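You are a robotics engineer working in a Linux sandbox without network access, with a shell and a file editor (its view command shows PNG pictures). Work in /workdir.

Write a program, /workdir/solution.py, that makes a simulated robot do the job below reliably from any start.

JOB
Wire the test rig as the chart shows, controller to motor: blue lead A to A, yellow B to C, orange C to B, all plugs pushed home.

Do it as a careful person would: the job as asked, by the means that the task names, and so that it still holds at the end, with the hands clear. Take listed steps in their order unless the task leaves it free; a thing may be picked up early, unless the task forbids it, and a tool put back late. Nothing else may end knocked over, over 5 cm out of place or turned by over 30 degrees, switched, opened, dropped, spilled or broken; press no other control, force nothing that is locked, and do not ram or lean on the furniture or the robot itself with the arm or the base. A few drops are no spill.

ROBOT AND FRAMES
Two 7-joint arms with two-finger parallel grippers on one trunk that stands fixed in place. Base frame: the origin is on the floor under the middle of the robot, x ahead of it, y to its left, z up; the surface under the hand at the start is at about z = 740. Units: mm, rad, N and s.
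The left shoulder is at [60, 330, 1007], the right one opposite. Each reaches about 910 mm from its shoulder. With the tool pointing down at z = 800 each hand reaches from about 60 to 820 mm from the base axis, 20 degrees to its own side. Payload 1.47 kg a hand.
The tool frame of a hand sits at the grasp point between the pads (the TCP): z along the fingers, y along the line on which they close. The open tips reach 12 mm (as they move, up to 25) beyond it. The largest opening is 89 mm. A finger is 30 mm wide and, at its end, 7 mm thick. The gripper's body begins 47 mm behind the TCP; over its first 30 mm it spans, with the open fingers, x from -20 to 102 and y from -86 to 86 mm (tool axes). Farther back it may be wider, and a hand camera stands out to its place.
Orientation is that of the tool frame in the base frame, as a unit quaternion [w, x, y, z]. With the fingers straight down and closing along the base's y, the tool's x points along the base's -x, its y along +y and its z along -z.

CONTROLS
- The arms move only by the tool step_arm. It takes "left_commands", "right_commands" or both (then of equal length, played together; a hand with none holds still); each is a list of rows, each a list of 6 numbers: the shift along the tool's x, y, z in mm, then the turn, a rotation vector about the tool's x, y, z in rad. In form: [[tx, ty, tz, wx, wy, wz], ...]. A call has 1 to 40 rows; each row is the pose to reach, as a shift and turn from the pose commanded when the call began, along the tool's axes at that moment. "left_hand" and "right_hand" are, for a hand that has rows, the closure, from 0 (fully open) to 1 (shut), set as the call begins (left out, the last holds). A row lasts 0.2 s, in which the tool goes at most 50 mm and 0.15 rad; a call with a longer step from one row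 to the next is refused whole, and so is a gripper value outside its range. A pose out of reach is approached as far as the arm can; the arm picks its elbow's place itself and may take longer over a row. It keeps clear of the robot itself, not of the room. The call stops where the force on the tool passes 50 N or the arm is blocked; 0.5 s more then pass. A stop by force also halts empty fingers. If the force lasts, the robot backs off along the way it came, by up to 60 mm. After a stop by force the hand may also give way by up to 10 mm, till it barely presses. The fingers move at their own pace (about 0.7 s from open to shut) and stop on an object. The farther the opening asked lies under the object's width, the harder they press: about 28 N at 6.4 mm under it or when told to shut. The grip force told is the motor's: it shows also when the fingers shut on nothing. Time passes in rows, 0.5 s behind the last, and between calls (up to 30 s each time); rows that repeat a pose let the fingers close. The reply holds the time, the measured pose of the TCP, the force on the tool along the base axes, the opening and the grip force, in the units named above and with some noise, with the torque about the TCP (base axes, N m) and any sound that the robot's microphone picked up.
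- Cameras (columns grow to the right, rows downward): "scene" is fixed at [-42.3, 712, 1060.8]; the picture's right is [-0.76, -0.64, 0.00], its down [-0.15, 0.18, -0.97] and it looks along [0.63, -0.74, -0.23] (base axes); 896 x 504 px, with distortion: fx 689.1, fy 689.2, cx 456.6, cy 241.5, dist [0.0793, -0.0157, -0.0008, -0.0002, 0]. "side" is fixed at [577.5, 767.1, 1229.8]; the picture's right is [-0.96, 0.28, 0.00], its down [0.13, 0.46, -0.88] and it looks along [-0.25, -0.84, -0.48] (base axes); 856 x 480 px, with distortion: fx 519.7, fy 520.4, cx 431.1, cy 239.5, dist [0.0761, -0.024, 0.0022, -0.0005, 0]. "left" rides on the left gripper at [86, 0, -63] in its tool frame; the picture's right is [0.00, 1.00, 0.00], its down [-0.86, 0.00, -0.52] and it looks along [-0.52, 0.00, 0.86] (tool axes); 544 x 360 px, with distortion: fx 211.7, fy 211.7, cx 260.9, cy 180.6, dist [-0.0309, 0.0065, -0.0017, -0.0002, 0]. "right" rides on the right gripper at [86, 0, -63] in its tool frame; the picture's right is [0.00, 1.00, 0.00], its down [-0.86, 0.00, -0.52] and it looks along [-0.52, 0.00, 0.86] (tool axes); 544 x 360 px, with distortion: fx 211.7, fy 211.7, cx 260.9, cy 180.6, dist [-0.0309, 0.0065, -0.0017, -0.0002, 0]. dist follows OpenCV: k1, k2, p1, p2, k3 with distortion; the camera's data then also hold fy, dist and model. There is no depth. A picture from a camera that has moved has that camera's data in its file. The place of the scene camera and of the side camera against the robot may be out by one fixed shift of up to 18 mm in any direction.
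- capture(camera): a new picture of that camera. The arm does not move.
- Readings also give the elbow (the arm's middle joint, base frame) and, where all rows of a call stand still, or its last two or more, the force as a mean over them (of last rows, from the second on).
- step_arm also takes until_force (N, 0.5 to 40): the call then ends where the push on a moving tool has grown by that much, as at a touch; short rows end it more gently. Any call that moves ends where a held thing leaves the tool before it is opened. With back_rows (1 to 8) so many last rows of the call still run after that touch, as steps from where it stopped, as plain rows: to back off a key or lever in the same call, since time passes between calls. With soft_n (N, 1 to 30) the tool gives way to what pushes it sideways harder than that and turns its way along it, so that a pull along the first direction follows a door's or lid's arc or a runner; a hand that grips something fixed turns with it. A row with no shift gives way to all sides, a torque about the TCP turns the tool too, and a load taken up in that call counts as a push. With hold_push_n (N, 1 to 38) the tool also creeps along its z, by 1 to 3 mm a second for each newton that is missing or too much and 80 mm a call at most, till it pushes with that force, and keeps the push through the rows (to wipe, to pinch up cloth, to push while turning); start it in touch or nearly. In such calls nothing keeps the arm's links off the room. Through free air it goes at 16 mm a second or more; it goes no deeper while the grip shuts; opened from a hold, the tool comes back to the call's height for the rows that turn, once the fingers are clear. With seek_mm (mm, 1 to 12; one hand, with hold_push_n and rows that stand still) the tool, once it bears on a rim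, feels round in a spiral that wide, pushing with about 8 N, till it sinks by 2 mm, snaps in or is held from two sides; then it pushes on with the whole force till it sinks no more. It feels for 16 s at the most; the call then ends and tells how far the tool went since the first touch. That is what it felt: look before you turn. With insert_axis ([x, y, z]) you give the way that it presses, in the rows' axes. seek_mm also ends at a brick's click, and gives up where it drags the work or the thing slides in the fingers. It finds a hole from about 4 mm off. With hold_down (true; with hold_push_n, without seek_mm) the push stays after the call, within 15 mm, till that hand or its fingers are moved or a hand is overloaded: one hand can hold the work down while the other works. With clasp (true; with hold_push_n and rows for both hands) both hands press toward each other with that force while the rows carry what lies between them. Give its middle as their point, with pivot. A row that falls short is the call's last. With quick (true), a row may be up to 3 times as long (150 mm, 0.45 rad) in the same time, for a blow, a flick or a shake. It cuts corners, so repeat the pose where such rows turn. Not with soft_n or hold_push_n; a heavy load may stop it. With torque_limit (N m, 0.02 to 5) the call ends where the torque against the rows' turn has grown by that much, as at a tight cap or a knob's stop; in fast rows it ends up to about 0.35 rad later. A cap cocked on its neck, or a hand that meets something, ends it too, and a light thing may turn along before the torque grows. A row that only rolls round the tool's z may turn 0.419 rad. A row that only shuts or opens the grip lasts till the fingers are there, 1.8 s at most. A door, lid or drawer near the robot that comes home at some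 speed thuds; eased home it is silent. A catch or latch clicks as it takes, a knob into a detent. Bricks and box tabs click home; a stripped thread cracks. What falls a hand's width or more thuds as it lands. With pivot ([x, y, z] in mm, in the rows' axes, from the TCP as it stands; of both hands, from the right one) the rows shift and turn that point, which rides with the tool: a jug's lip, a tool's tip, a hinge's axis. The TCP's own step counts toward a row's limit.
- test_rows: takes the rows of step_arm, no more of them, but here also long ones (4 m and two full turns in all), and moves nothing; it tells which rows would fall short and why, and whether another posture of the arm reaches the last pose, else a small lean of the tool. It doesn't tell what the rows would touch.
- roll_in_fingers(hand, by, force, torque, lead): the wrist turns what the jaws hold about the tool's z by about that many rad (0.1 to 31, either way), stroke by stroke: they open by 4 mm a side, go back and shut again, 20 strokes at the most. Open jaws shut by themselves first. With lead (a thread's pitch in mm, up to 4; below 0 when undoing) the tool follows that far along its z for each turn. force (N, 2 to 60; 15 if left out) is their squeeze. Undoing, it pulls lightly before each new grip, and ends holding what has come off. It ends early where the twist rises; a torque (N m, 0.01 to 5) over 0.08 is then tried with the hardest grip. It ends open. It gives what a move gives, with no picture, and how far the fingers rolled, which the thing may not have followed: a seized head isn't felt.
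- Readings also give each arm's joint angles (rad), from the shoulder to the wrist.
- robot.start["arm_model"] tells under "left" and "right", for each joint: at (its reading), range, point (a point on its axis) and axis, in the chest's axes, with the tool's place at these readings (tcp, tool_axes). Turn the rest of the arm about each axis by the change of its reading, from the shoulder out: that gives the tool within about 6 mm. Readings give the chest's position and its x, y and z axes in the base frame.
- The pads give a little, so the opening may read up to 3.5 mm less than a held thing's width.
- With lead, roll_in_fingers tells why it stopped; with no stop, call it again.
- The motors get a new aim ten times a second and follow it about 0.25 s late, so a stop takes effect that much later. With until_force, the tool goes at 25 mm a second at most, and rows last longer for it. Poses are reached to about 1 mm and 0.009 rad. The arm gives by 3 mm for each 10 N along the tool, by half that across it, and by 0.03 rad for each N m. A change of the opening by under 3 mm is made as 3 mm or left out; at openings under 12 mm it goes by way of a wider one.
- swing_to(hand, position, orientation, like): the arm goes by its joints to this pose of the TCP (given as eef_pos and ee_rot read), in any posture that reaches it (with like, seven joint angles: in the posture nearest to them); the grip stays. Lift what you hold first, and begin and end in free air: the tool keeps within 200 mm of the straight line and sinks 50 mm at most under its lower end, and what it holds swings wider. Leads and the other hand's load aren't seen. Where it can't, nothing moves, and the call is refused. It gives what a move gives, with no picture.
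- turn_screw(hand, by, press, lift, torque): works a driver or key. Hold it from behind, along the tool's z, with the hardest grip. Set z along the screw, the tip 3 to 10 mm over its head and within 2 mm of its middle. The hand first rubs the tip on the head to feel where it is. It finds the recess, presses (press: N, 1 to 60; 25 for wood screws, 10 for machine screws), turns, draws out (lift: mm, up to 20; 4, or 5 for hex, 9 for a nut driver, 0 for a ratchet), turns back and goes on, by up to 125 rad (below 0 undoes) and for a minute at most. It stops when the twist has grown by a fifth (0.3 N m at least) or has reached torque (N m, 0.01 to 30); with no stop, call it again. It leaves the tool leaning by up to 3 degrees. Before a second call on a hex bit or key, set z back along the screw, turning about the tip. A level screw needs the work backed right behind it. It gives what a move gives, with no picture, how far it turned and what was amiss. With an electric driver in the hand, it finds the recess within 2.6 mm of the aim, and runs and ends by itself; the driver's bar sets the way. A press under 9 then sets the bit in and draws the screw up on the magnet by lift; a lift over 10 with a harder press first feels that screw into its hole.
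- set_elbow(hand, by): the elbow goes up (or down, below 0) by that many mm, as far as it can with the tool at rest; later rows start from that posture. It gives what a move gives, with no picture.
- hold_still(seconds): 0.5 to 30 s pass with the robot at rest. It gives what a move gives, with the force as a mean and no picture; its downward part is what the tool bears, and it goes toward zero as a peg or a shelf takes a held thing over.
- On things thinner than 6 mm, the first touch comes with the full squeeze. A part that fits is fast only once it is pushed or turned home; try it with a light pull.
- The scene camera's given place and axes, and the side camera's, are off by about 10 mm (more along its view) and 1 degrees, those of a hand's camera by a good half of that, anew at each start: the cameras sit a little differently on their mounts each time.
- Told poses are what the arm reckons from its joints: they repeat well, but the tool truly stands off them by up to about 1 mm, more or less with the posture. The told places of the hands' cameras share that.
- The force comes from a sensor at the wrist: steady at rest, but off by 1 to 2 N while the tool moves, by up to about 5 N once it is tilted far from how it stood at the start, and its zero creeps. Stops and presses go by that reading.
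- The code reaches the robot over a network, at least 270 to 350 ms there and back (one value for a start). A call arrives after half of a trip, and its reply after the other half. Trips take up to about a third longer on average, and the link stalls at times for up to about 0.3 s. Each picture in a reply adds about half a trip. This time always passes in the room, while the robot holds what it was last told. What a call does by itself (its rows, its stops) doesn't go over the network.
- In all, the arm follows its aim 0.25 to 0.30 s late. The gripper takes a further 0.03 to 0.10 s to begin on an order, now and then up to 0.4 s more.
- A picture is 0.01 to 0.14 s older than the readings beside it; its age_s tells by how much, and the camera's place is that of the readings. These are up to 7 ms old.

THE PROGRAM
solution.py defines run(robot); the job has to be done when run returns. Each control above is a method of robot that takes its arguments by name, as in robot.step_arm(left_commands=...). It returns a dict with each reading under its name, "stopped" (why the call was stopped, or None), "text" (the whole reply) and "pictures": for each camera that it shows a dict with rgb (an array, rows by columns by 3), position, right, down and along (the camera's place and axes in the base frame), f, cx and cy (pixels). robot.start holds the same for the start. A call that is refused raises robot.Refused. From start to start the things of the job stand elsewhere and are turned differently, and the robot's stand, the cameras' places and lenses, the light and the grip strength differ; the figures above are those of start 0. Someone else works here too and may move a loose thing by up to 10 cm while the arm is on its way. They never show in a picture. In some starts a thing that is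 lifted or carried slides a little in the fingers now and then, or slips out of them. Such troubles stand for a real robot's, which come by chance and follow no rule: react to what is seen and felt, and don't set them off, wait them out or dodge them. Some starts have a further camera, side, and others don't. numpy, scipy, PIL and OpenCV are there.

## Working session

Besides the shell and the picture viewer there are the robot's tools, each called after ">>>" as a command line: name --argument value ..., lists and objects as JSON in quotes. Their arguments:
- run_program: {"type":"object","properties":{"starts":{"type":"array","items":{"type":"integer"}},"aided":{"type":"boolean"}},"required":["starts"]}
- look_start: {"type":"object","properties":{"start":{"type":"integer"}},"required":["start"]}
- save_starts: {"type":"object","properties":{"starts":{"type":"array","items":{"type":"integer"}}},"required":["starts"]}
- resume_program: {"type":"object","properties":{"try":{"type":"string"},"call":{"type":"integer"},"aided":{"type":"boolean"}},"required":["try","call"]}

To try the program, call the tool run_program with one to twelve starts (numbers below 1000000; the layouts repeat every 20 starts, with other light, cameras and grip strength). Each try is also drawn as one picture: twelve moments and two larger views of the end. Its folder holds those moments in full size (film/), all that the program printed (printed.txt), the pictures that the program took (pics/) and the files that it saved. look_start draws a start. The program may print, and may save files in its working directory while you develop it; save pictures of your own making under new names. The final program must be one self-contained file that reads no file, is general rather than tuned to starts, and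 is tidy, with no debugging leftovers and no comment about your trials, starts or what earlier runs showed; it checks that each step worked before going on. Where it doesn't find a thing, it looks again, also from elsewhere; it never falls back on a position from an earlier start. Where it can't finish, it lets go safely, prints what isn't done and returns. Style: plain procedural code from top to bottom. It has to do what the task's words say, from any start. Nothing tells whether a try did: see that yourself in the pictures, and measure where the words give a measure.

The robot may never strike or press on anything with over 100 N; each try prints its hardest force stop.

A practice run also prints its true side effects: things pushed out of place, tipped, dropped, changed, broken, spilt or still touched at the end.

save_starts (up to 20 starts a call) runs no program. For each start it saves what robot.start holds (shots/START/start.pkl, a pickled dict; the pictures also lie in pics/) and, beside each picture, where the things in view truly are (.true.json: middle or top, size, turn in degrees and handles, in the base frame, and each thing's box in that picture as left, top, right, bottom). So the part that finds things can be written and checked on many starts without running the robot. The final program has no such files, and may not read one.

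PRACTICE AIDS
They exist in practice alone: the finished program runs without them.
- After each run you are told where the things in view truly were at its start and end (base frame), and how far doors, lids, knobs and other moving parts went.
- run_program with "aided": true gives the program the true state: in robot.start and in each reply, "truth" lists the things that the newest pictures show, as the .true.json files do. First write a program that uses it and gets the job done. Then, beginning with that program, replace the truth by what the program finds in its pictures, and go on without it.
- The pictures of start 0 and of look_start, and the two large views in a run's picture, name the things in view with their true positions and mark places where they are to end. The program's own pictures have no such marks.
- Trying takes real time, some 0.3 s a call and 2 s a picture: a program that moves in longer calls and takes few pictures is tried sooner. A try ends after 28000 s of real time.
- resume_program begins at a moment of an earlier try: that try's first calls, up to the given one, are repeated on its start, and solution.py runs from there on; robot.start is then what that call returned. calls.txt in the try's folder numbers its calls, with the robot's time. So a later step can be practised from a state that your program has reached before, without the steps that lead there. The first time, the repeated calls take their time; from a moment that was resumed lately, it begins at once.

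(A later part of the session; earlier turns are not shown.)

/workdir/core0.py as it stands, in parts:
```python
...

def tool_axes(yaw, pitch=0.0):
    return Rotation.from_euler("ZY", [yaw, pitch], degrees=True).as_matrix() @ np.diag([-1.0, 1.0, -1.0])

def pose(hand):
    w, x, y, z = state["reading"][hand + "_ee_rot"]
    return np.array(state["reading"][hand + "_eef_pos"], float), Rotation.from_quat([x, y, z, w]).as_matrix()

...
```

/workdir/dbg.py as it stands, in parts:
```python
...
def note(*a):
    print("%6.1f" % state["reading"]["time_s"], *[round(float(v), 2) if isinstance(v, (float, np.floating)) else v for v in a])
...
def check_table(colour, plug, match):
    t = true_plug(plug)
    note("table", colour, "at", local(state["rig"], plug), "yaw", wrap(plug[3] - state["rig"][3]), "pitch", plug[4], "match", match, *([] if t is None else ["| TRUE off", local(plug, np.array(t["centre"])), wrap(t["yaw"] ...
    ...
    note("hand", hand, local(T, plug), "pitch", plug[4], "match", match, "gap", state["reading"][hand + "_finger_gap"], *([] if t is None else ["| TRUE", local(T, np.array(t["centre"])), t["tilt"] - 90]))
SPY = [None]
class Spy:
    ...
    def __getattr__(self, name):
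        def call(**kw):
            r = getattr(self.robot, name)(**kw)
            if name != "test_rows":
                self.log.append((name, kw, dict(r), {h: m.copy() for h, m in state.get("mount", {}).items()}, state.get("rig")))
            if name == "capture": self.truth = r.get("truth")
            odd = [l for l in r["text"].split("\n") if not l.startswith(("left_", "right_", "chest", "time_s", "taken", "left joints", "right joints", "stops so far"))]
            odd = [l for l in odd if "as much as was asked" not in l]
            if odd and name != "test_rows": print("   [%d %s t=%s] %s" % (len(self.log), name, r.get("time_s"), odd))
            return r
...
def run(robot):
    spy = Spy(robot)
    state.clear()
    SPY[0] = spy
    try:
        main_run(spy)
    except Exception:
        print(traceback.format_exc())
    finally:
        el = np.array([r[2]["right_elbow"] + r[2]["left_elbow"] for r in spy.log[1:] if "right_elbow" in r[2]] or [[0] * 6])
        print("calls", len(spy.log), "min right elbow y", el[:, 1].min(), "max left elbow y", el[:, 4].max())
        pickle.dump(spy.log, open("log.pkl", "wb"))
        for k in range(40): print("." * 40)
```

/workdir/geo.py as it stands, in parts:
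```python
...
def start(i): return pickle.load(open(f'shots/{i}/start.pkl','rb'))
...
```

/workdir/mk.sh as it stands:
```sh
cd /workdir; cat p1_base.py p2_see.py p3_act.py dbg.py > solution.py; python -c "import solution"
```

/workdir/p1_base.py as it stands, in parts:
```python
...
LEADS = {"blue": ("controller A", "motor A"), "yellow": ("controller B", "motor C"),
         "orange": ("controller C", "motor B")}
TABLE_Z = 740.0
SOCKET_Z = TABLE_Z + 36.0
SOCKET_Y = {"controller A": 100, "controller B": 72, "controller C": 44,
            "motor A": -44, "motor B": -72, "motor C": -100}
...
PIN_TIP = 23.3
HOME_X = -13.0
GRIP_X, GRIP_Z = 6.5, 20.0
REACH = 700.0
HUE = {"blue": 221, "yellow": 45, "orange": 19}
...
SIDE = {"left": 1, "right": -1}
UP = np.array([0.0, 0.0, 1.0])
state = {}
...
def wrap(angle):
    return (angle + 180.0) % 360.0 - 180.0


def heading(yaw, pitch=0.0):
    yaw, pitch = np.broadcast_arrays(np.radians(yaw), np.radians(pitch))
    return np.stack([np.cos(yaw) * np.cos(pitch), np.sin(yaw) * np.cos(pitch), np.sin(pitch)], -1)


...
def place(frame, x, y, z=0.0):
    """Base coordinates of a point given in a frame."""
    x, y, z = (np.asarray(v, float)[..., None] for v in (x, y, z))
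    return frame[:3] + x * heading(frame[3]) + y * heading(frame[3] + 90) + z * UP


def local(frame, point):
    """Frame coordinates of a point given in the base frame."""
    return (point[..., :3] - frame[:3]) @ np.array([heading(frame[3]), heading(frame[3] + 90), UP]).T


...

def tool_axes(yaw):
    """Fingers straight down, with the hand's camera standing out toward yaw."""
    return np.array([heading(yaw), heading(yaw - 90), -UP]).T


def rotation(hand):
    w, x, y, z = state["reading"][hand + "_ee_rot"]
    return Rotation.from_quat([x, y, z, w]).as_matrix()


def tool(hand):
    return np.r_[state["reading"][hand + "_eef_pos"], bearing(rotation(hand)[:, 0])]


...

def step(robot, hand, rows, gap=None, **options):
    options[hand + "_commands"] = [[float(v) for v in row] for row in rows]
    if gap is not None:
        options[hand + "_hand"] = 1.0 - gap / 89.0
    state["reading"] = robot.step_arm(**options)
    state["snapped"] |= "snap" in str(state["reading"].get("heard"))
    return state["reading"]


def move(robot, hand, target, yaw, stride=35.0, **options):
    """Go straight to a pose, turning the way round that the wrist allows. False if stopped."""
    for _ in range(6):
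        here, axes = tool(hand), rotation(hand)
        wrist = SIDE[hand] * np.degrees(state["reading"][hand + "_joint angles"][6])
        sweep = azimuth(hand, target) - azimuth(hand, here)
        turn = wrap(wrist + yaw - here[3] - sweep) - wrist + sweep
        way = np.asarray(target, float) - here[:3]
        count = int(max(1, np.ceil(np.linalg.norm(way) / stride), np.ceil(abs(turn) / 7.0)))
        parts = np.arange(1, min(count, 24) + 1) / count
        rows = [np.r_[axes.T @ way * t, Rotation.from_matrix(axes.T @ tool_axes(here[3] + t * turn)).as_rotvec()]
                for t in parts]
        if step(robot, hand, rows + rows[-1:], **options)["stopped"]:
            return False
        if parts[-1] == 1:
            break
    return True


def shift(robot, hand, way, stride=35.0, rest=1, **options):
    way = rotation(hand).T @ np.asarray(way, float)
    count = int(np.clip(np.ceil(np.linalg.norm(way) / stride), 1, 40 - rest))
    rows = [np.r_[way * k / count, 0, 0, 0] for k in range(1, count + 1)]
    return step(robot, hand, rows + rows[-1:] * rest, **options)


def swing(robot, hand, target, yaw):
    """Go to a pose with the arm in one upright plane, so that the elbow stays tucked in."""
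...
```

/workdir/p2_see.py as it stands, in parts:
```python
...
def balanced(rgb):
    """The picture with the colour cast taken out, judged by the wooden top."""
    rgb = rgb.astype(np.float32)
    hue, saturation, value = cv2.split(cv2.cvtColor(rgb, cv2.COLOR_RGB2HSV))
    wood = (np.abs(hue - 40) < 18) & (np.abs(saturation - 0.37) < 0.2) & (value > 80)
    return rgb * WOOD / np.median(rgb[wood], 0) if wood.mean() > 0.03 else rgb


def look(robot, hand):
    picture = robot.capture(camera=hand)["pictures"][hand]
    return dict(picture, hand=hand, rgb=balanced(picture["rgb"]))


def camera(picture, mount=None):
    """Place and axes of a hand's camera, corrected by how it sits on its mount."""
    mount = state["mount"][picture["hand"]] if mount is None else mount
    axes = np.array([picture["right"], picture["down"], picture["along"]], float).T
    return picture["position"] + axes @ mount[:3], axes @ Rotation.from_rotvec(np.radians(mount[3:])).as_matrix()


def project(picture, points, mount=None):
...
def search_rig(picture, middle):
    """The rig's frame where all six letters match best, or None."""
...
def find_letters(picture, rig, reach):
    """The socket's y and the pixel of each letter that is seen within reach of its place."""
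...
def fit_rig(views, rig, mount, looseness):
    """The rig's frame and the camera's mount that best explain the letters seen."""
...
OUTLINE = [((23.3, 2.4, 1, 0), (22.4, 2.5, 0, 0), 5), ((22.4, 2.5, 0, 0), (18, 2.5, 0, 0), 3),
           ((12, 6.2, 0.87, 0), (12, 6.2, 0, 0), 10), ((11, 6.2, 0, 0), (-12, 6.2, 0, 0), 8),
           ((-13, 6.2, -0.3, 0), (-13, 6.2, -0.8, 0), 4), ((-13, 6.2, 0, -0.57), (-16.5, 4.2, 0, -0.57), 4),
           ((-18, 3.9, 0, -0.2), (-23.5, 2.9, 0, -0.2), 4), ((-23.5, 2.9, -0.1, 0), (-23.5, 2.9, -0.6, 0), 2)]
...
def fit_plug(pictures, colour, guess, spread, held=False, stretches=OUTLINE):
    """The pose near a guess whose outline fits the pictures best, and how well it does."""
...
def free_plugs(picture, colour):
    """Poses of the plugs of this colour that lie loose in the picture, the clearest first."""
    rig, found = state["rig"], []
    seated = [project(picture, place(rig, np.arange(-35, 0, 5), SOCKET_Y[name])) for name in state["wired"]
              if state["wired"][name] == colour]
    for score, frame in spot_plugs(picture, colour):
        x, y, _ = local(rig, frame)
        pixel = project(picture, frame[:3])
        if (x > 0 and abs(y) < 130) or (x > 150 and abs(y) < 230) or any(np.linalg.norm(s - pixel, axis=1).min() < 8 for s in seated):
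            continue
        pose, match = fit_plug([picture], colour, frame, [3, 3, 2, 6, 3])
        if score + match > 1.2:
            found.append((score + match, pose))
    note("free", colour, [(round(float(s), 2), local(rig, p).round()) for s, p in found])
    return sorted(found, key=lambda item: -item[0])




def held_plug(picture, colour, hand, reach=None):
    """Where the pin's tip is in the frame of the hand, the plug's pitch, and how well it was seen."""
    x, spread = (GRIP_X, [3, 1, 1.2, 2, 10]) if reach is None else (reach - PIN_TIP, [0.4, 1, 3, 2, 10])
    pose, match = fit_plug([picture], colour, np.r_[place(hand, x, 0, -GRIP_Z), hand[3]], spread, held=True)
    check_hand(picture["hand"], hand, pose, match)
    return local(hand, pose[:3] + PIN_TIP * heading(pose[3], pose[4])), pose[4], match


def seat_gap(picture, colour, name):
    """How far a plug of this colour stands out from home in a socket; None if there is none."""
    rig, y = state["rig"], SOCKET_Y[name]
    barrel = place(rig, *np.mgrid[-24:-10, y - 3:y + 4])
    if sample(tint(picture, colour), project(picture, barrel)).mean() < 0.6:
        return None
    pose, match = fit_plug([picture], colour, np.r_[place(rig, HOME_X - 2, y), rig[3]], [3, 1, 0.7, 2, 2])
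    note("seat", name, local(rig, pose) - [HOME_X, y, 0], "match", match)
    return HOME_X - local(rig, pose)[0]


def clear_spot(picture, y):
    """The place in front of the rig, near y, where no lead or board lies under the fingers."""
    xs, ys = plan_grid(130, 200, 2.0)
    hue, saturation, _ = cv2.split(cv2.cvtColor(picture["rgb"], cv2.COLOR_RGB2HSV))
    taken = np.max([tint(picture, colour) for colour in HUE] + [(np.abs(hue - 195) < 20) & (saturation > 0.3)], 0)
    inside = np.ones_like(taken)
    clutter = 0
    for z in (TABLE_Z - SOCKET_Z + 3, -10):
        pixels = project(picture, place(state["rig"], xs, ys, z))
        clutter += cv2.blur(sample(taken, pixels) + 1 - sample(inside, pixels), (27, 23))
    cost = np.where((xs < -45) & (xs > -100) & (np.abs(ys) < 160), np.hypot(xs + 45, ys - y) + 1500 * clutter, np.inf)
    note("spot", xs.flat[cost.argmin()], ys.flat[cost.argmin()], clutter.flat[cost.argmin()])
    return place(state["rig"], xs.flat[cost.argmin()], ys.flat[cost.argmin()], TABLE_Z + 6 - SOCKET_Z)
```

```bash
cd /workdir; cp p1_base.py old_p1.py; cp p2_see.py old_p2.py; cp p3_act.py old_p3.py; python - <<'E'
s=open('p1_base.py').read()
s=s.replace('''def tool_axes(yaw):
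    """Fingers straight down, with the hand's camera standing out toward yaw."""
    return np.array([heading(yaw), heading(yaw - 90), -UP]).T
''','''def tool_axes(yaw, pitch=0.0):
    """Fingers down, with the hand's camera standing out toward yaw and raised by pitch."""
    return np.array([heading(yaw, pitch), heading(yaw - 90), heading(yaw, pitch - 90)]).T
''')
s=s.replace('''def move(robot, hand, target, yaw, stride=35.0, **options):''','''def move(robot, hand, target, yaw, pitch=0.0, stride=35.0, **options):''')
s=s.replace('''        way = np.asarray(target, float) - here[:3]
        count = int(max(1, np.ceil(np.linalg.norm(way) / stride), np.ceil(abs(turn) / 7.0)))
        parts = np.arange(1, min(count, 24) + 1) / count
        rows = [np.r_[axes.T @ way * t, Rotation.from_matrix(axes.T @ tool_axes(here[3] + t * turn)).as_rotvec()]
                for t in parts]
''','''        way, lean = target - here[:3], pitch - np.degrees(np.arcsin(axes[2, 0]))
        count = np.ceil(max(1, np.linalg.norm(way) / stride, np.hypot(turn, 2 * lean) / 7.0))
        parts = np.arange(1, min(count, 24) + 1) / count
        rows = [row(hand, way * t, tool_axes(here[3] + turn * t, pitch - lean * (1 - t))) for t in parts]
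''')
s=s.replace('''def step(robot, hand, rows, gap=None, **options):''','''def wrench(hand):
    return np.array([state["reading"][hand + "_ft_force"], state["reading"][hand + "_torque"]], float)


def row(hand, way, axes):
    """The command for a shift along the base axes that ends with the tool in the given axes."""
    return np.r_[rotation(hand).T @ way, Rotation.from_matrix(rotation(hand).T @ axes).as_rotvec()]


def step(robot, hand, rows, gap=None, **options):''')
s=s.replace('[[float(v) for v in row] for row in rows]','np.array(rows, float).tolist()')
s=s.replace('''    way = rotation(hand).T @ np.asarray(way, float)
    count = int(np.clip(np.ceil(np.linalg.norm(way) / stride), 1, 40 - rest))
    rows = [np.r_[way * k / count, 0, 0, 0] for k in range(1, count + 1)]
    return step(robot, hand, rows + rows[-1:] * rest, **options)
''','''    """Move the tool by a vector without turning it. False if stopped."""
    count = int(np.clip(np.ceil(np.linalg.norm(way) / stride), 1, 39))
    rows = [row(hand, way * k / count, rotation(hand)) for k in range(1, count + 1)]
    return not step(robot, hand, rows + rows[-1:], **options)["stopped"]


def set_fingers(robot, hand, gap):
    step(robot, hand, np.zeros((4, 6)), gap)
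''')
s=s.replace('def shift(robot, hand, way, stride=35.0, rest=1, **options):','def shift(robot, hand, way, stride=20.0, **options):')
s=s.replace('GRIP_X, GRIP_Z = 6.5, 20.0','GRIP_X, GRIP_Z = 7.0, 20.0')
open('p1_base.py','w').write(s)

s=open('p2_see.py').read()
s=s.replace('''    seated = [project(picture, place(rig, np.arange(-35, 0, 5), SOCKET_Y[name])) for name in state["wired"]
              if state["wired"][name] == colour]''','''    seated = [project(picture, place(rig, np.arange(-40, 0, 5), SOCKET_Y[name]))
              for name in LEADS[colour] if name in state["filled"]]''')
s=s.replace('''



def held_plug''','''

def held_plug''')
s=s.replace('''    """Where the pin's tip is in the frame of the hand, the plug's pitch, and how well it was seen."""''','''    """Where the pin's tip is along the tool's axes, and the plug's pitch in the level hand."""''')
s=s.replace('''    return local(hand, pose[:3] + PIN_TIP * heading(pose[3], pose[4])), pose[4], match''','''    return tool_axes(hand[3]).T @ (pose[:3] + PIN_TIP * heading(pose[3], pose[4]) - hand[:3]), pose[4]''')
s=s.replace('''np.r_[place(rig, HOME_X - 2, y), rig[3]], [3, 1, 0.7, 2, 2])''','''np.r_[place(rig, HOME_X - 2, y), rig[3]], [3, 1, 0.4, 2, 2], stretches=OUTLINE[2:])''')
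s=s.replace('''    cost = np.where(''','''    for x, aside in state["spots"]:
        clutter += 0.1 * (np.hypot(xs - x, ys - aside) < 30)
    cost = np.where(''')
s=s.replace('''    return place(state["rig"], xs.flat[cost.argmin()], ys.flat[cost.argmin()], TABLE_Z + 6 - SOCKET_Z)''','''    state["spots"].append((xs.flat[cost.argmin()], ys.flat[cost.argmin()]))
    return place(state["rig"], *state["spots"][-1], TABLE_Z + 6 - SOCKET_Z)''')
open('p2_see.py','w').write(s)
E
cat > p3_act.py <<'E'


# Steps of the job

def span(hand, point):
    return np.linalg.norm(point[:2] - [60.0, 330.0 * SIDE[hand]])


def holding(hand):
    return 10.0 < state["reading"][hand + "_finger_gap"] < 15.0


def rise(robot, hand, z):
    if tool(hand)[2] < z - 1:
        shift(robot, hand, UP * (z - tool(hand)[2]))


def park(robot, hand):
    rise(robot, hand, TABLE_Z + 170)
    swing(robot, hand, [360, 350 * SIDE[hand], TABLE_Z + 230], 0)


def travel(robot, hand, target, yaw, pitch=0.0, **options):
    """Go to a pose above the work, by way of the parking place if the elbow has swung out."""
    if abs(state["reading"][hand + "_joint angles"][2]) > 1 and not holding(hand):
        park(robot, hand)
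    rise(robot, hand, min(target[2], SOCKET_Z + 70))
    return move(robot, hand, target, yaw, pitch, **options)


def switch_to(robot, hand):
    """Only one hand at a time works at the rig."""
    if state["hand"] not in (hand, None):
        park(robot, state["hand"])
    state["hand"] = hand


def calibrate(robot, hand):
    """Look at the rig's letters from several poses, to place both the rig and the hand's camera."""
    switch_to(robot, hand)
    side, views, error = SIDE[hand], [], np.inf
    for x, y, z, turn in ((0, 0, 130, 0), (-10, 0, 110, -50), (-10, 0, 110, 100), (-85, 30, 110, 0),
                          (-30, -70, 70, 0), (-30, 70, 70, 0)):
        rig = state["rig"]
        travel(robot, hand, place(rig, x, y * side, z), rig[3] + turn * side, gap=89)
        picture = look(robot, hand)
        letters = find_letters(picture, rig, 9) if views else []
        if len(letters) < 3:
            rig, views = search_rig(picture, rig), []
            if rig is None:
                return False
            letters = find_letters(picture, rig, 6)
        views.append((picture, letters))
        state["rig"], state["mount"][hand], error = fit_rig(views, rig, np.zeros(6), 1.0)
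    note("cal", hand, [len(v[1]) for v in views], state["rig"], state["mount"][hand], error)
    return len(views) > 4 and error < 1


def track_rig(picture, reach=9):
    """Bring the rig's frame up to date from a picture. False if the rig is not where it was."""
    letters = find_letters(picture, state["rig"], reach)
    if len(letters) < 3:
        note("rig lost", len(letters))
        return False
    rig, _, error = fit_rig([(picture, letters)], state["rig"], state["mount"][picture["hand"]], 1e-4)
    check_rig(letters, rig, error)
    if error < 1:
        state["rig"] = rig
    return error < 1


def find_rig_again(robot, hand):
    for x, y in ((-40, 0), (20, 0), (-40, 80), (-40, -80), (-110, 0)):
        travel(robot, hand, place(state["rig"], x, y, 140), state["rig"][3])
        picture = look(robot, hand)
        rig = search_rig(picture, state["rig"])
        if rig is not None:
            state["rig"] = rig
            if track_rig(picture):
                return True
    return False


def find_plug(robot, colour, hint):
    """Look for the lead's loose plugs, first near the hint, and give the one nearest to the rig."""
    rig = state["rig"]
    views = [(30, 300, 130), (30, -300, 130), (-70, 0, 130), (-70, 190, 130), (-70, -190, 130),
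             (-170, 0, 200), (80, 290, 300), (80, -290, 300)]
    for x, y, z in ([] if hint is None else [(hint[0] - 20, hint[1], 130)]) + views:
        target = place(rig, x, y, z)
        hand = state["hand"] if abs(y) < 150 and span(state["hand"], target) < REACH else min(SIDE, key=lambda h: span(h, target))
        switch_to(robot, hand)
        travel(robot, hand, target, rig[3], gap=29)
        found = free_plugs(look(robot, hand), colour)
        if found:
            clear = [pose for score, pose in found if score > found[0][0] - 0.25]
            return min(clear, key=lambda pose: abs(local(rig, pose)[1]))
    return None


def pick_up(robot, hand, colour, plug):
    """Take a loose plug by its barrel, with the pin toward the hand's camera."""
    for _ in range(4):
        travel(robot, hand, place(plug, -70, 0, 95), plug[3], gap=29)
        above = look(robot, hand)
        near = [pose for _, pose in free_plugs(above, colour)]
        if not near:
            return False
        aimed, plug = plug, min(near, key=lambda pose: np.linalg.norm(pose[:2] - plug[:2]))
        if np.linalg.norm(plug[:2] - aimed[:2]) > 20 or abs(wrap(plug[3] - aimed[3])) > 25:
            continue
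        move(robot, hand, place(plug, -GRIP_X, 0, 62), plug[3], until_force=10)
        close = look(robot, hand)
        plug, match = fit_plug([above, close], colour, plug, [3, 2, 4, 3, 3])
        check_table(colour, plug, match)
        if match > 0.45:
            break
    else:
        return False
    if move(robot, hand, place(plug, -GRIP_X, 0, GRIP_Z + 7), plug[3], until_force=6):
        shift(robot, hand, -UP * 16, stride=1.5, until_force=4)
    note("touch", local(plug, tool(hand)))
    if local(plug, tool(hand))[2] > GRIP_Z + 5:
        return False
    shift(robot, hand, UP * 0.8)
    set_fingers(robot, hand, 0)
    return holding(hand)


def let_go(robot, hand, gap):
    set_fingers(robot, hand, gap)
    rise(robot, hand, SOCKET_Z + 70)


def lay_down(robot, hand):
    """Put the held plug on a clear part of the table in front of the rig."""
    rig = state["rig"]
    x, y, z = local(rig, tool(hand))
    if abs(y) < 150 and x > -55:
        move(robot, hand, place(rig, -60, y, z), rig[3], until_force=20)
    rise(robot, hand, CARRY_Z)
    spot = clear_spot(look(robot, hand), y) - GRIP_X * heading(rig[3])
    if holding(hand):
        move(robot, hand, np.r_[spot[:2], CARRY_Z], rig[3], stride=20)
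        move(robot, hand, spot + UP * (GRIP_Z + 25), rig[3], until_force=8)
        shift(robot, hand, -UP * 28, stride=2, until_force=5)
        note("laid", tool(hand)[2] - spot[2])
    let_go(robot, hand, 26)


def carry(robot, hand, name):
    """Bring the held plug in front of its socket, and give a picture of both; None if that fails."""
    rise(robot, hand, CARRY_Z)
    for _ in range(3):
        rig, y = state["rig"], SOCKET_Y[name]
        aside = local(rig, tool(hand))[1]
        for stop in [np.sign(aside) * 160] * int(abs(aside) > 170) + [y]:
            target = place(rig, -60, stop, CARRY_Z - SOCKET_Z)
            if not holding(hand) or span(hand, target) > REACH:
                return None
            move(robot, hand, target, rig[3], stride=20)
        if holding(hand) and track_rig(look(robot, hand)):
            move(robot, hand, place(state["rig"], -54, y, GRIP_Z), state["rig"][3], until_force=12)
            picture = look(robot, hand)
            return picture if track_rig(picture) and holding(hand) else None
        if not holding(hand) or not find_rig_again(robot, hand):
            return None
    return None


def measure_pin(robot, hand, colour, name, picture):
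    """The pin's tip in the tool's axes and the plug's pitch; None if it sits too crooked to go in."""
    rig, y, seen_from = state["rig"], SOCKET_Y[name], tool(hand)
    tip, pitch = held_plug(picture, colour, seen_from)
    if not -24 < pitch < 15:
        return None
    # The picture gives the direction of the tip, and a touch on the bare face above the socket its distance.
    move(robot, hand, place(rig, -8, y, 13) - tool_axes(rig[3]) @ tip, rig[3], until_force=8)
    if shift(robot, hand, heading(rig[3]) * 17, stride=1, until_force=3.5) or not holding(hand):
        return None
    reach = FACE_X - local(rig, tool(hand))[0]
    note("reach", reach - tip[0])
    shift(robot, hand, heading(rig[3]) * -5)
    tip, pitch = held_plug(picture, colour, seen_from, reach)
    return (tip, pitch) if -20 < pitch < 13 else None


def pin_depth(hand, tip):
    return local(state["rig"], tool(hand)[:3] + rotation(hand) @ tip)[0]


def push_home(robot, hand, tip, axes, unloaded):
    """Push harder step by step till the plug snaps in, then take the push off.

    The arm bends under the push, so each step also gives way to the side load and the bending moment on the pin.
    """
    inward, done = heading(state["rig"][3]), False
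    for _ in range(30):
        force, torque = wrench(hand) - unloaded
        push = -inward @ force
        moment = torque - np.cross(rotation(hand) @ tip - 4 * inward, force) / 1000
        check_push(hand, tip, force, moment)
        done |= state["snapped"] or push > 36 or pin_depth(hand, tip) > 14
        if not holding(hand) or (done and push < 4):
            break
        axes = Rotation.from_rotvec(0.08 * moment).as_matrix() @ axes
        advance = -0.55 * push if done else 3.0 if push < 8 else 2.0
        step(robot, hand, [row(hand, advance * inward + 0.2 * (force + push * inward), axes)] * 3)


def plug_in(robot, hand, colour, name):
    """Carry the held plug to its socket and push it in. False if the pin never got into the socket."""
    picture = carry(robot, hand, name)
    pin = None if picture is None else measure_pin(robot, hand, colour, name, picture)
    if pin is None:
        return False
    rig, (tip, pitch) = state["rig"], pin
    lean = -min(pitch, 10)
    axes = tool_axes(rig[3], lean)
    move(robot, hand, place(rig, -4, SOCKET_Y[name]) - axes @ tip, rig[3], lean, stride=8)
    unloaded, state["snapped"] = wrench(hand), False
    shift(robot, hand, heading(rig[3]) * 13, stride=1, until_force=5)
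    note("probe", local(rig, tool(hand)[:3] + rotation(hand) @ tip) - [0, SOCKET_Y[name], 0])
    if pin_depth(hand, tip) < 2.5 and holding(hand):
        step(robot, hand, np.zeros((3, 6)), hold_push_n=9, seek_mm=5, insert_axis=(axes.T @ heading(rig[3])).tolist())
        note("SEEK", local(rig, tool(hand)[:3] + rotation(hand) @ tip) - [0, SOCKET_Y[name], 0])
    if pin_depth(hand, tip) < 2.5:
        return False
    push_home(robot, hand, tip, axes, unloaded)
    return True


def inspect(robot, hand, colour, name):
    """Look down on a socket, and give how far its plug stands out from home; None if it is empty."""
    for _ in range(2):
        travel(robot, hand, place(state["rig"], -85, SOCKET_Y[name], 62), state["rig"][3], 18, gap=29)
        picture = look(robot, hand)
        if track_rig(picture, 14):
            return seat_gap(picture, colour, name)
        find_rig_again(robot, hand)
    return None


def push_again(robot, hand, name, gap):
    """Take hold of a plug that hangs in its socket, and push it home."""
    rig, state["snapped"] = state["rig"], False
    grip = place(rig, HOME_X - gap - GRIP_X, SOCKET_Y[name], GRIP_Z)
    move(robot, hand, grip + UP * 45, rig[3], gap=20)
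    unloaded = wrench(hand)
    if move(robot, hand, grip, rig[3], until_force=6):
        set_fingers(robot, hand, 0)
        push_home(robot, hand, np.array([GRIP_X + PIN_TIP, 0, GRIP_Z]), tool_axes(rig[3]), unloaded)
    let_go(robot, hand, 20)


def secure(robot, hand, colour, name):
    """Note what the socket holds, and push again on a plug that is not home."""
    for pushes_left in (2, 1, 0):
        gap = inspect(robot, hand, colour, name)
        state["filled"].pop(name, None)
        if gap is None:
            return
        state["filled"][name] = gap < (3.0 if state["snapped"] else 1.5)
        if state["filled"][name] or not pushes_left:
            return
        note("AGAIN", gap)
        push_again(robot, hand, name, gap)


def wire_lead(robot, colour):
    """Plug in the lead's loose ends, the socket on the lead's own side first."""
    hint = None
    for _ in range(12):
        open_ends = [name for name in LEADS[colour] if name not in state["filled"]]
        plug = find_plug(robot, colour, hint) if open_ends else None
        if plug is None:
            return
        hint = local(state["rig"], plug)
        name = min(open_ends, key=lambda end: abs(SOCKET_Y[end] - hint[1]))
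        socket = place(state["rig"], -20, SOCKET_Y[name])
        hand = min(SIDE, key=lambda h: max(span(h, plug), span(h, socket)) - 60 * (h == state["hand"]))
        switch_to(robot, hand)
        note("==", colour, name, hand)
        if not pick_up(robot, hand, colour, plug):
            note("MISSED")
            let_go(robot, hand, 29)
        elif plug_in(robot, hand, colour, name):
            let_go(robot, hand, 20)
            secure(robot, hand, colour, name)
            hint = (-70, np.sign(SOCKET_Y[name]) * 190 * (name in state["filled"]))
        else:
            note("REGRASP" if holding(hand) else "DROPPED")
            if holding(hand):
                lay_down(robot, hand)
            hint = local(state["rig"], tool(hand))


def run(robot):
    state.update(reading=robot.start, mount={hand: np.zeros(6) for hand in SIDE}, filled={}, spots=[], hand=None, snapped=False)
    for hand in SIDE:
        picture = robot.start["pictures"][hand]
        state["rig"] = search_rig(dict(picture, hand=hand, rgb=balanced(picture["rgb"])), np.array([520.0, 0.0, 0.0, 0.0]))
        if state["rig"] is not None:
            break
    for hand in SIDE:
        park(robot, hand)
    for hand in ("right", "left"):
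        assert any(calibrate(robot, hand) for _ in range(3))
    for colour in LEADS:
        wire_lead(robot, colour)
    switch_to(robot, None)
    note("RESULT", state["filled"])
E
sed -i 's/^HOME_X = -13.0/FACE_X, HOME_X = -1.2, -14.0/; s/^REACH = 700.0/REACH = 700.0\nCARRY_Z = SOCKET_Z + 65.0/' p1_base.py
python - <<'E'
s=open('/workdir/dbg.py').read()
s=s.replace('SPY = [None]','''def check_rig(letters, rig, error):
    if np.linalg.norm(rig - state["rig"]) > 1 or error > 0.3:
        note("rig", len(letters), local(state["rig"], rig), rig[3] - state["rig"][3], error)
def check_push(hand, tip, force, moment):
    z = np.r_[0, 0, 0, state["rig"][3]]
    R = rotation(hand); q = local(state["rig"], tool(hand)[:3] + R @ tip)
    note("   push d", q[0], "z", q[2], "F", local(z, force).round(1), "M", local(z, moment), "yaw/pitch/roll", np.array([tool(hand)[3] - z[3], np.degrees(R[2, 0]), np.degrees(R[2, 1])]).round(1), "SNAP" if state["snapped"] else "")
CAP = 520
SPY = [None]''')
s=s.replace('''            r = getattr(self.robot, name)(**kw)
''','''            if len(self.log) > CAP: raise RuntimeError("call cap")
            r = getattr(self.robot, name)(**kw)
''')
s=s.replace('''        for k in range(40): print("." * 40)''','''        for k in range(60): print(".")''')
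open('/workdir/dbg.py','w').write(s)
E
sh mk.sh; rm -rf runs/007_start0/pics runs/007_start10/pics runs/007_start2/pics
```

```text
(no output)
```

>>> run_program --starts '[0,2]' --aided true

```text
start 0: the program ran to its end; ended at 510 s after 237 calls; force stops 0; side effects: none; picture: runs/008_start0/film.png
truly, at the start (base frame, mm): blue phase lead middle [432.0, 241.0, 750.0]; blue bullet plug middle [524.0, 264.0, 753.0], turned -90.0 degrees; blue bullet plug middle [524.0, 220.0, 753.0], turned -89.0 degrees; yellow phase lead middle [431.0, 331.0, 750.0]; yellow bullet plug middle [523.0, 354.0, 753.0], turned -90.0 degrees; yellow bullet plug middle [523.0, 310.0, 753.0], turned -89.0 degrees; orange phase lead middle [416.0, -358.0, 750.0]; orange bullet plug middle [503.0, -322.0, 753.0], turned -81.0 degrees; orange bullet plug middle [510.0, -366.0, 753.0], turned -81.0 degrees; first lead board middle [456.0, 286.0, 743.0], turned -89.0 degrees; motor test rig middle [521.0, -3.0, 774.0], turned -94.0 degrees; second lead board middle [440.0, -355.0, 743.0], turned -81.0 degrees; wiring chart middle [711.0, 4.0, 873.0], turned -87.0 degrees
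truly, at the end (base frame, mm): blue phase lead middle [388.0, 34.0, 760.0]; blue bullet plug middle [453.0, -42.0, 776.0], turned -96.0 degrees; blue bullet plug middle [463.0, 100.0, 776.0], turned -92.0 degrees; yellow phase lead middle [387.0, -8.0, 767.0]; yellow bullet plug middle [450.0, -98.0, 776.0], turned -96.0 degrees; yellow bullet plug middle [460.0, 74.0, 776.0], turned -95.0 degrees; orange phase lead middle [375.0, -9.0, 773.0]; orange bullet plug middle [451.0, -70.0, 776.0], turned -95.0 degrees; orange bullet plug middle [459.0, 45.0, 775.0], turned -93.0 degrees; second lead board middle [440.0, -355.0, 743.0], turned -81.0 degrees; first lead board middle [456.0, 286.0, 743.0], turned -89.0 degrees; motor test rig middle [521.0, -3.0, 774.0], turned -94.0 degrees
  2.4] M [ 0.01 -0.05  0.  ] yaw/pitch/roll [ 0.4  0.2 -0.1] 
 428.0    push d 4.56 z -0.59 F [-9.5 -0.4  0.9] M [-0.01 -0.04  0.02] yaw/pitch/roll [ 0.3  1.4 -0.2] 
 429.6    push d 5.22 z -0.57 F [-11.4  -0.4   2.3] M [-0.02  0.01  0.02] yaw/pitch/roll [-0.1  1.   0.1] 
 431.1    push d 6.47 z -0.51 F [-12.3  -1.    2.2] M [-0.01 -0.    0.01] yaw/pitch/roll [0.3 1.1 0.1] 
   [197 step_arm t=432.6] ['heard: snap']
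 432.6    push d 8.35 z -0.27 F [-12.2   0.    0.4] M [-0.07  0.01  0.  ] yaw/pitch/roll [0.3 1.  0.1] SNAP
 434.2    push d 8.51 z -0.02 F [ 0.5  4.  -6.8] M [-0.09  0.01 -0.02] yaw/pitch/roll [0.3 1.8 0.4] SNAP
 440.4 seat motor B [0.04 0.02 0.37] match 0.67
 444.9 free orange [(1.84, array([ -89., -204.,  -24.]))]
 444.9 == orange controller C right
 448.8 free orange [(1.88, array([ -91., -205.,  -24.]))]
 454.2 table orange at [ -90.68 -205.48  -27.79] yaw -55.3 pitch 0.11 match 0.83 | TRUE off [-2.38  0.07 -2.02] 0.02 0
 460.4 touch [-7.66  0.21 17.38]
 475.4 hand right [  6.42  -1.35 -19.86] pitch -3.34 match 0.57 gap 12.7 | TRUE [  5.63  -0.34 -20.3 ] 0
 481.0 reach 0.93
 482.3 hand right [  7.24  -1.46 -18.98] pitch -2.44 match 0.56 gap 12.7 | TRUE [  5.63  -0.34 -20.3 ] 0
 487.1 probe [ 2.88 -0.18  0.01]
 487.1    push d 2.88 z 0.01 F [ 1.9  0.4 -0.8] M [-0.03  0.    0.01] yaw/pitch/roll [0.3 2.5 0. ] 
 488.7    push d 2.87 z -0.0 F [-3.4 -2.1  2. ] M [ 0.01 -0.01  0.01] yaw/pitch/roll [-0.2  2.3  0.3] 
 490.3    push d 3.53 z -0.05 F [-6.7 -2.4  3.2] M [-0.03 -0.04  0.01] yaw/pitch/roll [0.4 2.4 0.2] 
 491.8    push d 4.38 z -0.07 F [-9.1 -2.9  3.2] M [-0.02  0.    0.02] yaw/pitch/roll [0.5 2.2 0.3] 
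 493.3    push d 4.92 z -0.12 F [-10.7  -0.7   2.4] M [-0.07 -0.01  0.01] yaw/pitch/roll [0.4 2.6 0.3] 
 494.8    push d 5.52 z -0.02 F [-12.9  -1.4   2.1] M [-0.04 -0.02  0.01] yaw/pitch/roll [0.3 2.4 0.7] 
   [230 step_arm t=496.3] ['heard: snap']
 496.3    push d 8.94 z 0.06 F [-10.6  -0.7   0.8] M [-0.03 -0.04  0.02] yaw/pitch/roll [0.2 2.8 0.6] SNAP
 497.8    push d 8.94 z 0.18 F [-0.4  4.4 -4.1] M [-0.03  0.   -0.03] yaw/pitch/roll [0.5 3.3 0.8] SNAP
 504.2 seat controller C [ 0.64 -0.12  0.26] match 0.7
 509.6 RESULT {'controller A': np.True_, 'motor A': np.True_, 'controller B': np.True_, 'motor C': np.True_, 'motor B': np.True_, 'controller C': np.True_}
calls 237 min right elbow y -347.0 max left elbow y 350.9
.
.
.
.
.
.
.
.
.
.
.
.
.
.
.
.
.
.
.
.
.
.
.
.
.
.
.
.
.
.
.
.
.
.
.
.
.
.
.
.
.
.
.
.
.
.
.
.
.
.
.
.
.
.
.
.
.
.
.
.

start 2: the program ran to its end; ended at 480 s after 224 calls; force stops 0; side effects: none; picture: runs/008_start2/film.png
truly, at the start (base frame, mm): blue phase lead middle [479.0, 233.0, 750.0]; blue bullet plug middle [549.0, 298.0, 753.0], turned -61.0 degrees; blue bullet plug middle [570.0, 259.0, 753.0], turned -60.0 degrees; yellow phase lead middle [435.0, 312.0, 750.0]; yellow bullet plug middle [504.0, 376.0, 753.0], turned -61.0 degrees; yellow bullet plug middle [526.0, 338.0, 753.0], turned -60.0 degrees; orange phase lead middle [488.0, -347.0, 750.0]; orange bullet plug middle [576.0, -313.0, 753.0], turned -82.0 degrees; orange bullet plug middle [583.0, -357.0, 753.0], turned -82.0 degrees; first lead board middle [478.0, 284.0, 743.0], turned -61.0 degrees; second lead board middle [513.0, -344.0, 743.0], turned -82.0 degrees; motor test rig middle [562.0, -30.0, 774.0], turned -94.0 degrees;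 wiring chart middle [778.0, -50.0, 873.0], turned -99.0 degrees
truly, at the end (base frame, mm): blue phase lead middle [430.0, 6.0, 760.0]; blue bullet plug middle [495.0, -69.0, 776.0], turned -96.0 degrees; blue bullet plug middle [504.0, 73.0, 776.0], turned -92.0 degrees; yellow phase lead middle [429.0, -35.0, 768.0]; yellow bullet plug middle [492.0, -125.0, 776.0], turned -96.0 degrees; yellow bullet plug middle [503.0, 46.0, 776.0], turned -94.0 degrees; orange phase lead middle [417.0, -37.0, 774.0]; orange bullet plug middle [493.0, -98.0, 776.0], turned -95.0 degrees; orange bullet plug middle [500.0, 18.0, 776.0], turned -93.0 degrees; first lead board middle [478.0, 284.0, 743.0], turned -61.0 degrees; second lead board middle [513.0, -344.0, 743.0], turned -82.0 degrees; motor test rig middle [563.0, -31.0, 774.0], turned -94.0 degrees
 [-0.3 -1.8 -0.3] 
 387.3    push d 4.28 z 0.12 F [-4.3 -0.9  2.1] M [ 0.02 -0.02  0.  ] yaw/pitch/roll [-0.1 -2.  -0.2] 
 388.7    push d 5.76 z 0.06 F [-8.6 -2.5  4.4] M [ 0.03 -0.    0.  ] yaw/pitch/roll [ 0.4 -2.1  0.1] 
 390.2    push d 7.02 z 0.07 F [-8.5 -1.8  2.5] M [ 0.04 -0.02  0.02] yaw/pitch/roll [-0.2 -1.9 -0.7] 
 391.6    push d 7.63 z 0.09 F [-9.1 -1.5  1.7] M [-0.01  0.    0.01] yaw/pitch/roll [ 0.3 -2.2 -0.7] 
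   [186 step_arm t=393.1] ['heard: snap']
 393.1    push d 9.83 z 0.07 F [-9.2 -0.2  0.9] M [ 0.04  0.   -0.  ] yaw/pitch/roll [ 0.1 -1.8 -0.4] SNAP
 394.5    push d 9.83 z 0.16 F [-1.7  1.8 -4.4] M [ 0.03  0.01 -0.02] yaw/pitch/roll [ 0.2 -1.3 -0.8] SNAP
 400.7 seat motor B [0.73 0.08 0.36] match 0.62
 404.9 free orange [(1.8, array([ -81., -199.,  -25.]))]
 404.9 == orange controller C right
 409.1 free orange [(1.85, array([ -82., -200.,  -24.]))]
 414.3 table orange at [ -81.9  -200.22  -27.69] yaw -51.14 pitch -0.51 match 0.81 | TRUE off [-1.51 -1.53 -2.37] -0.0 0
 420.4 touch [-7.44  0.3  16.83]
 434.7 hand right [  6.04   0.01 -19.91] pitch -2.22 match 0.58 gap 12.4 | TRUE [  6.23  -0.21 -19.2 ] 1
 440.3 reach 1.17
 441.6 hand right [  7.18  -0.07 -18.71] pitch -1.19 match 0.58 gap 12.4 | TRUE [  6.23  -0.21 -19.2 ] 1
 446.0 probe [ 1.8  -0.01  0.08]
   [214 step_arm t=462.6] ['the right tool went since the first touch: [5.2, 0.6, 1.4]', 'stopped in row 3 (right hand): it sank and bears again, or is held from two sides; the commanded pose is now the measured one']
 462.6 SEEK [ 7.8  0.1 -0.2]
 462.6    push d 7.8 z -0.2 F [-0.4  0.2  0.4] M [-0.   -0.03 -0.  ] yaw/pitch/roll [ 0.3 -1.8  4. ] 
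 464.1    push d 7.79 z 0.02 F [-6.5 -2.3  0.6] M [-0.    0.02  0.  ] yaw/pitch/roll [-0.   0.6  0.3] 
 465.5    push d 7.98 z 0.13 F [-12.4  -5.4   4.2] M [0.01 0.05 0.01] yaw/pitch/roll [-0.   1.2  0.3] 
   [217 step_arm t=466.9] ['heard: snap']
 466.9    push d 8.95 z -0.05 F [-12.7  -3.    2.3] M [0.   0.01 0.01] yaw/pitch/roll [ 0.3  1.  -0.3] SNAP
 468.4    push d 8.87 z 0.03 F [ 0.   2.7 -5.4] M [ 0.01  0.02 -0.01] yaw/pitch/roll [ 0.3  1.4 -0.6] SNAP
 474.4 seat controller C [0.34 0.1  0.27] match 0.62
 479.4 RESULT {'controller A': np.True_, 'motor A': np.True_, 'controller B': np.True_, 'motor C': np.True_, 'motor B': np.True_, 'controller C': np.True_}
calls 224 min right elbow y -336.9 max left elbow y 328.0
.
.
.
.
.
.
.
.
.
.
.
.
.
.
.
.
.
.
.
.
.
.
.
.
.
.
.
.
.
.
.
.
.
.
.
.
.
.
.
.
.
.
.
.
.
.
.
.
.
.
.
.
.
.
.
.
.
.
.
.
```

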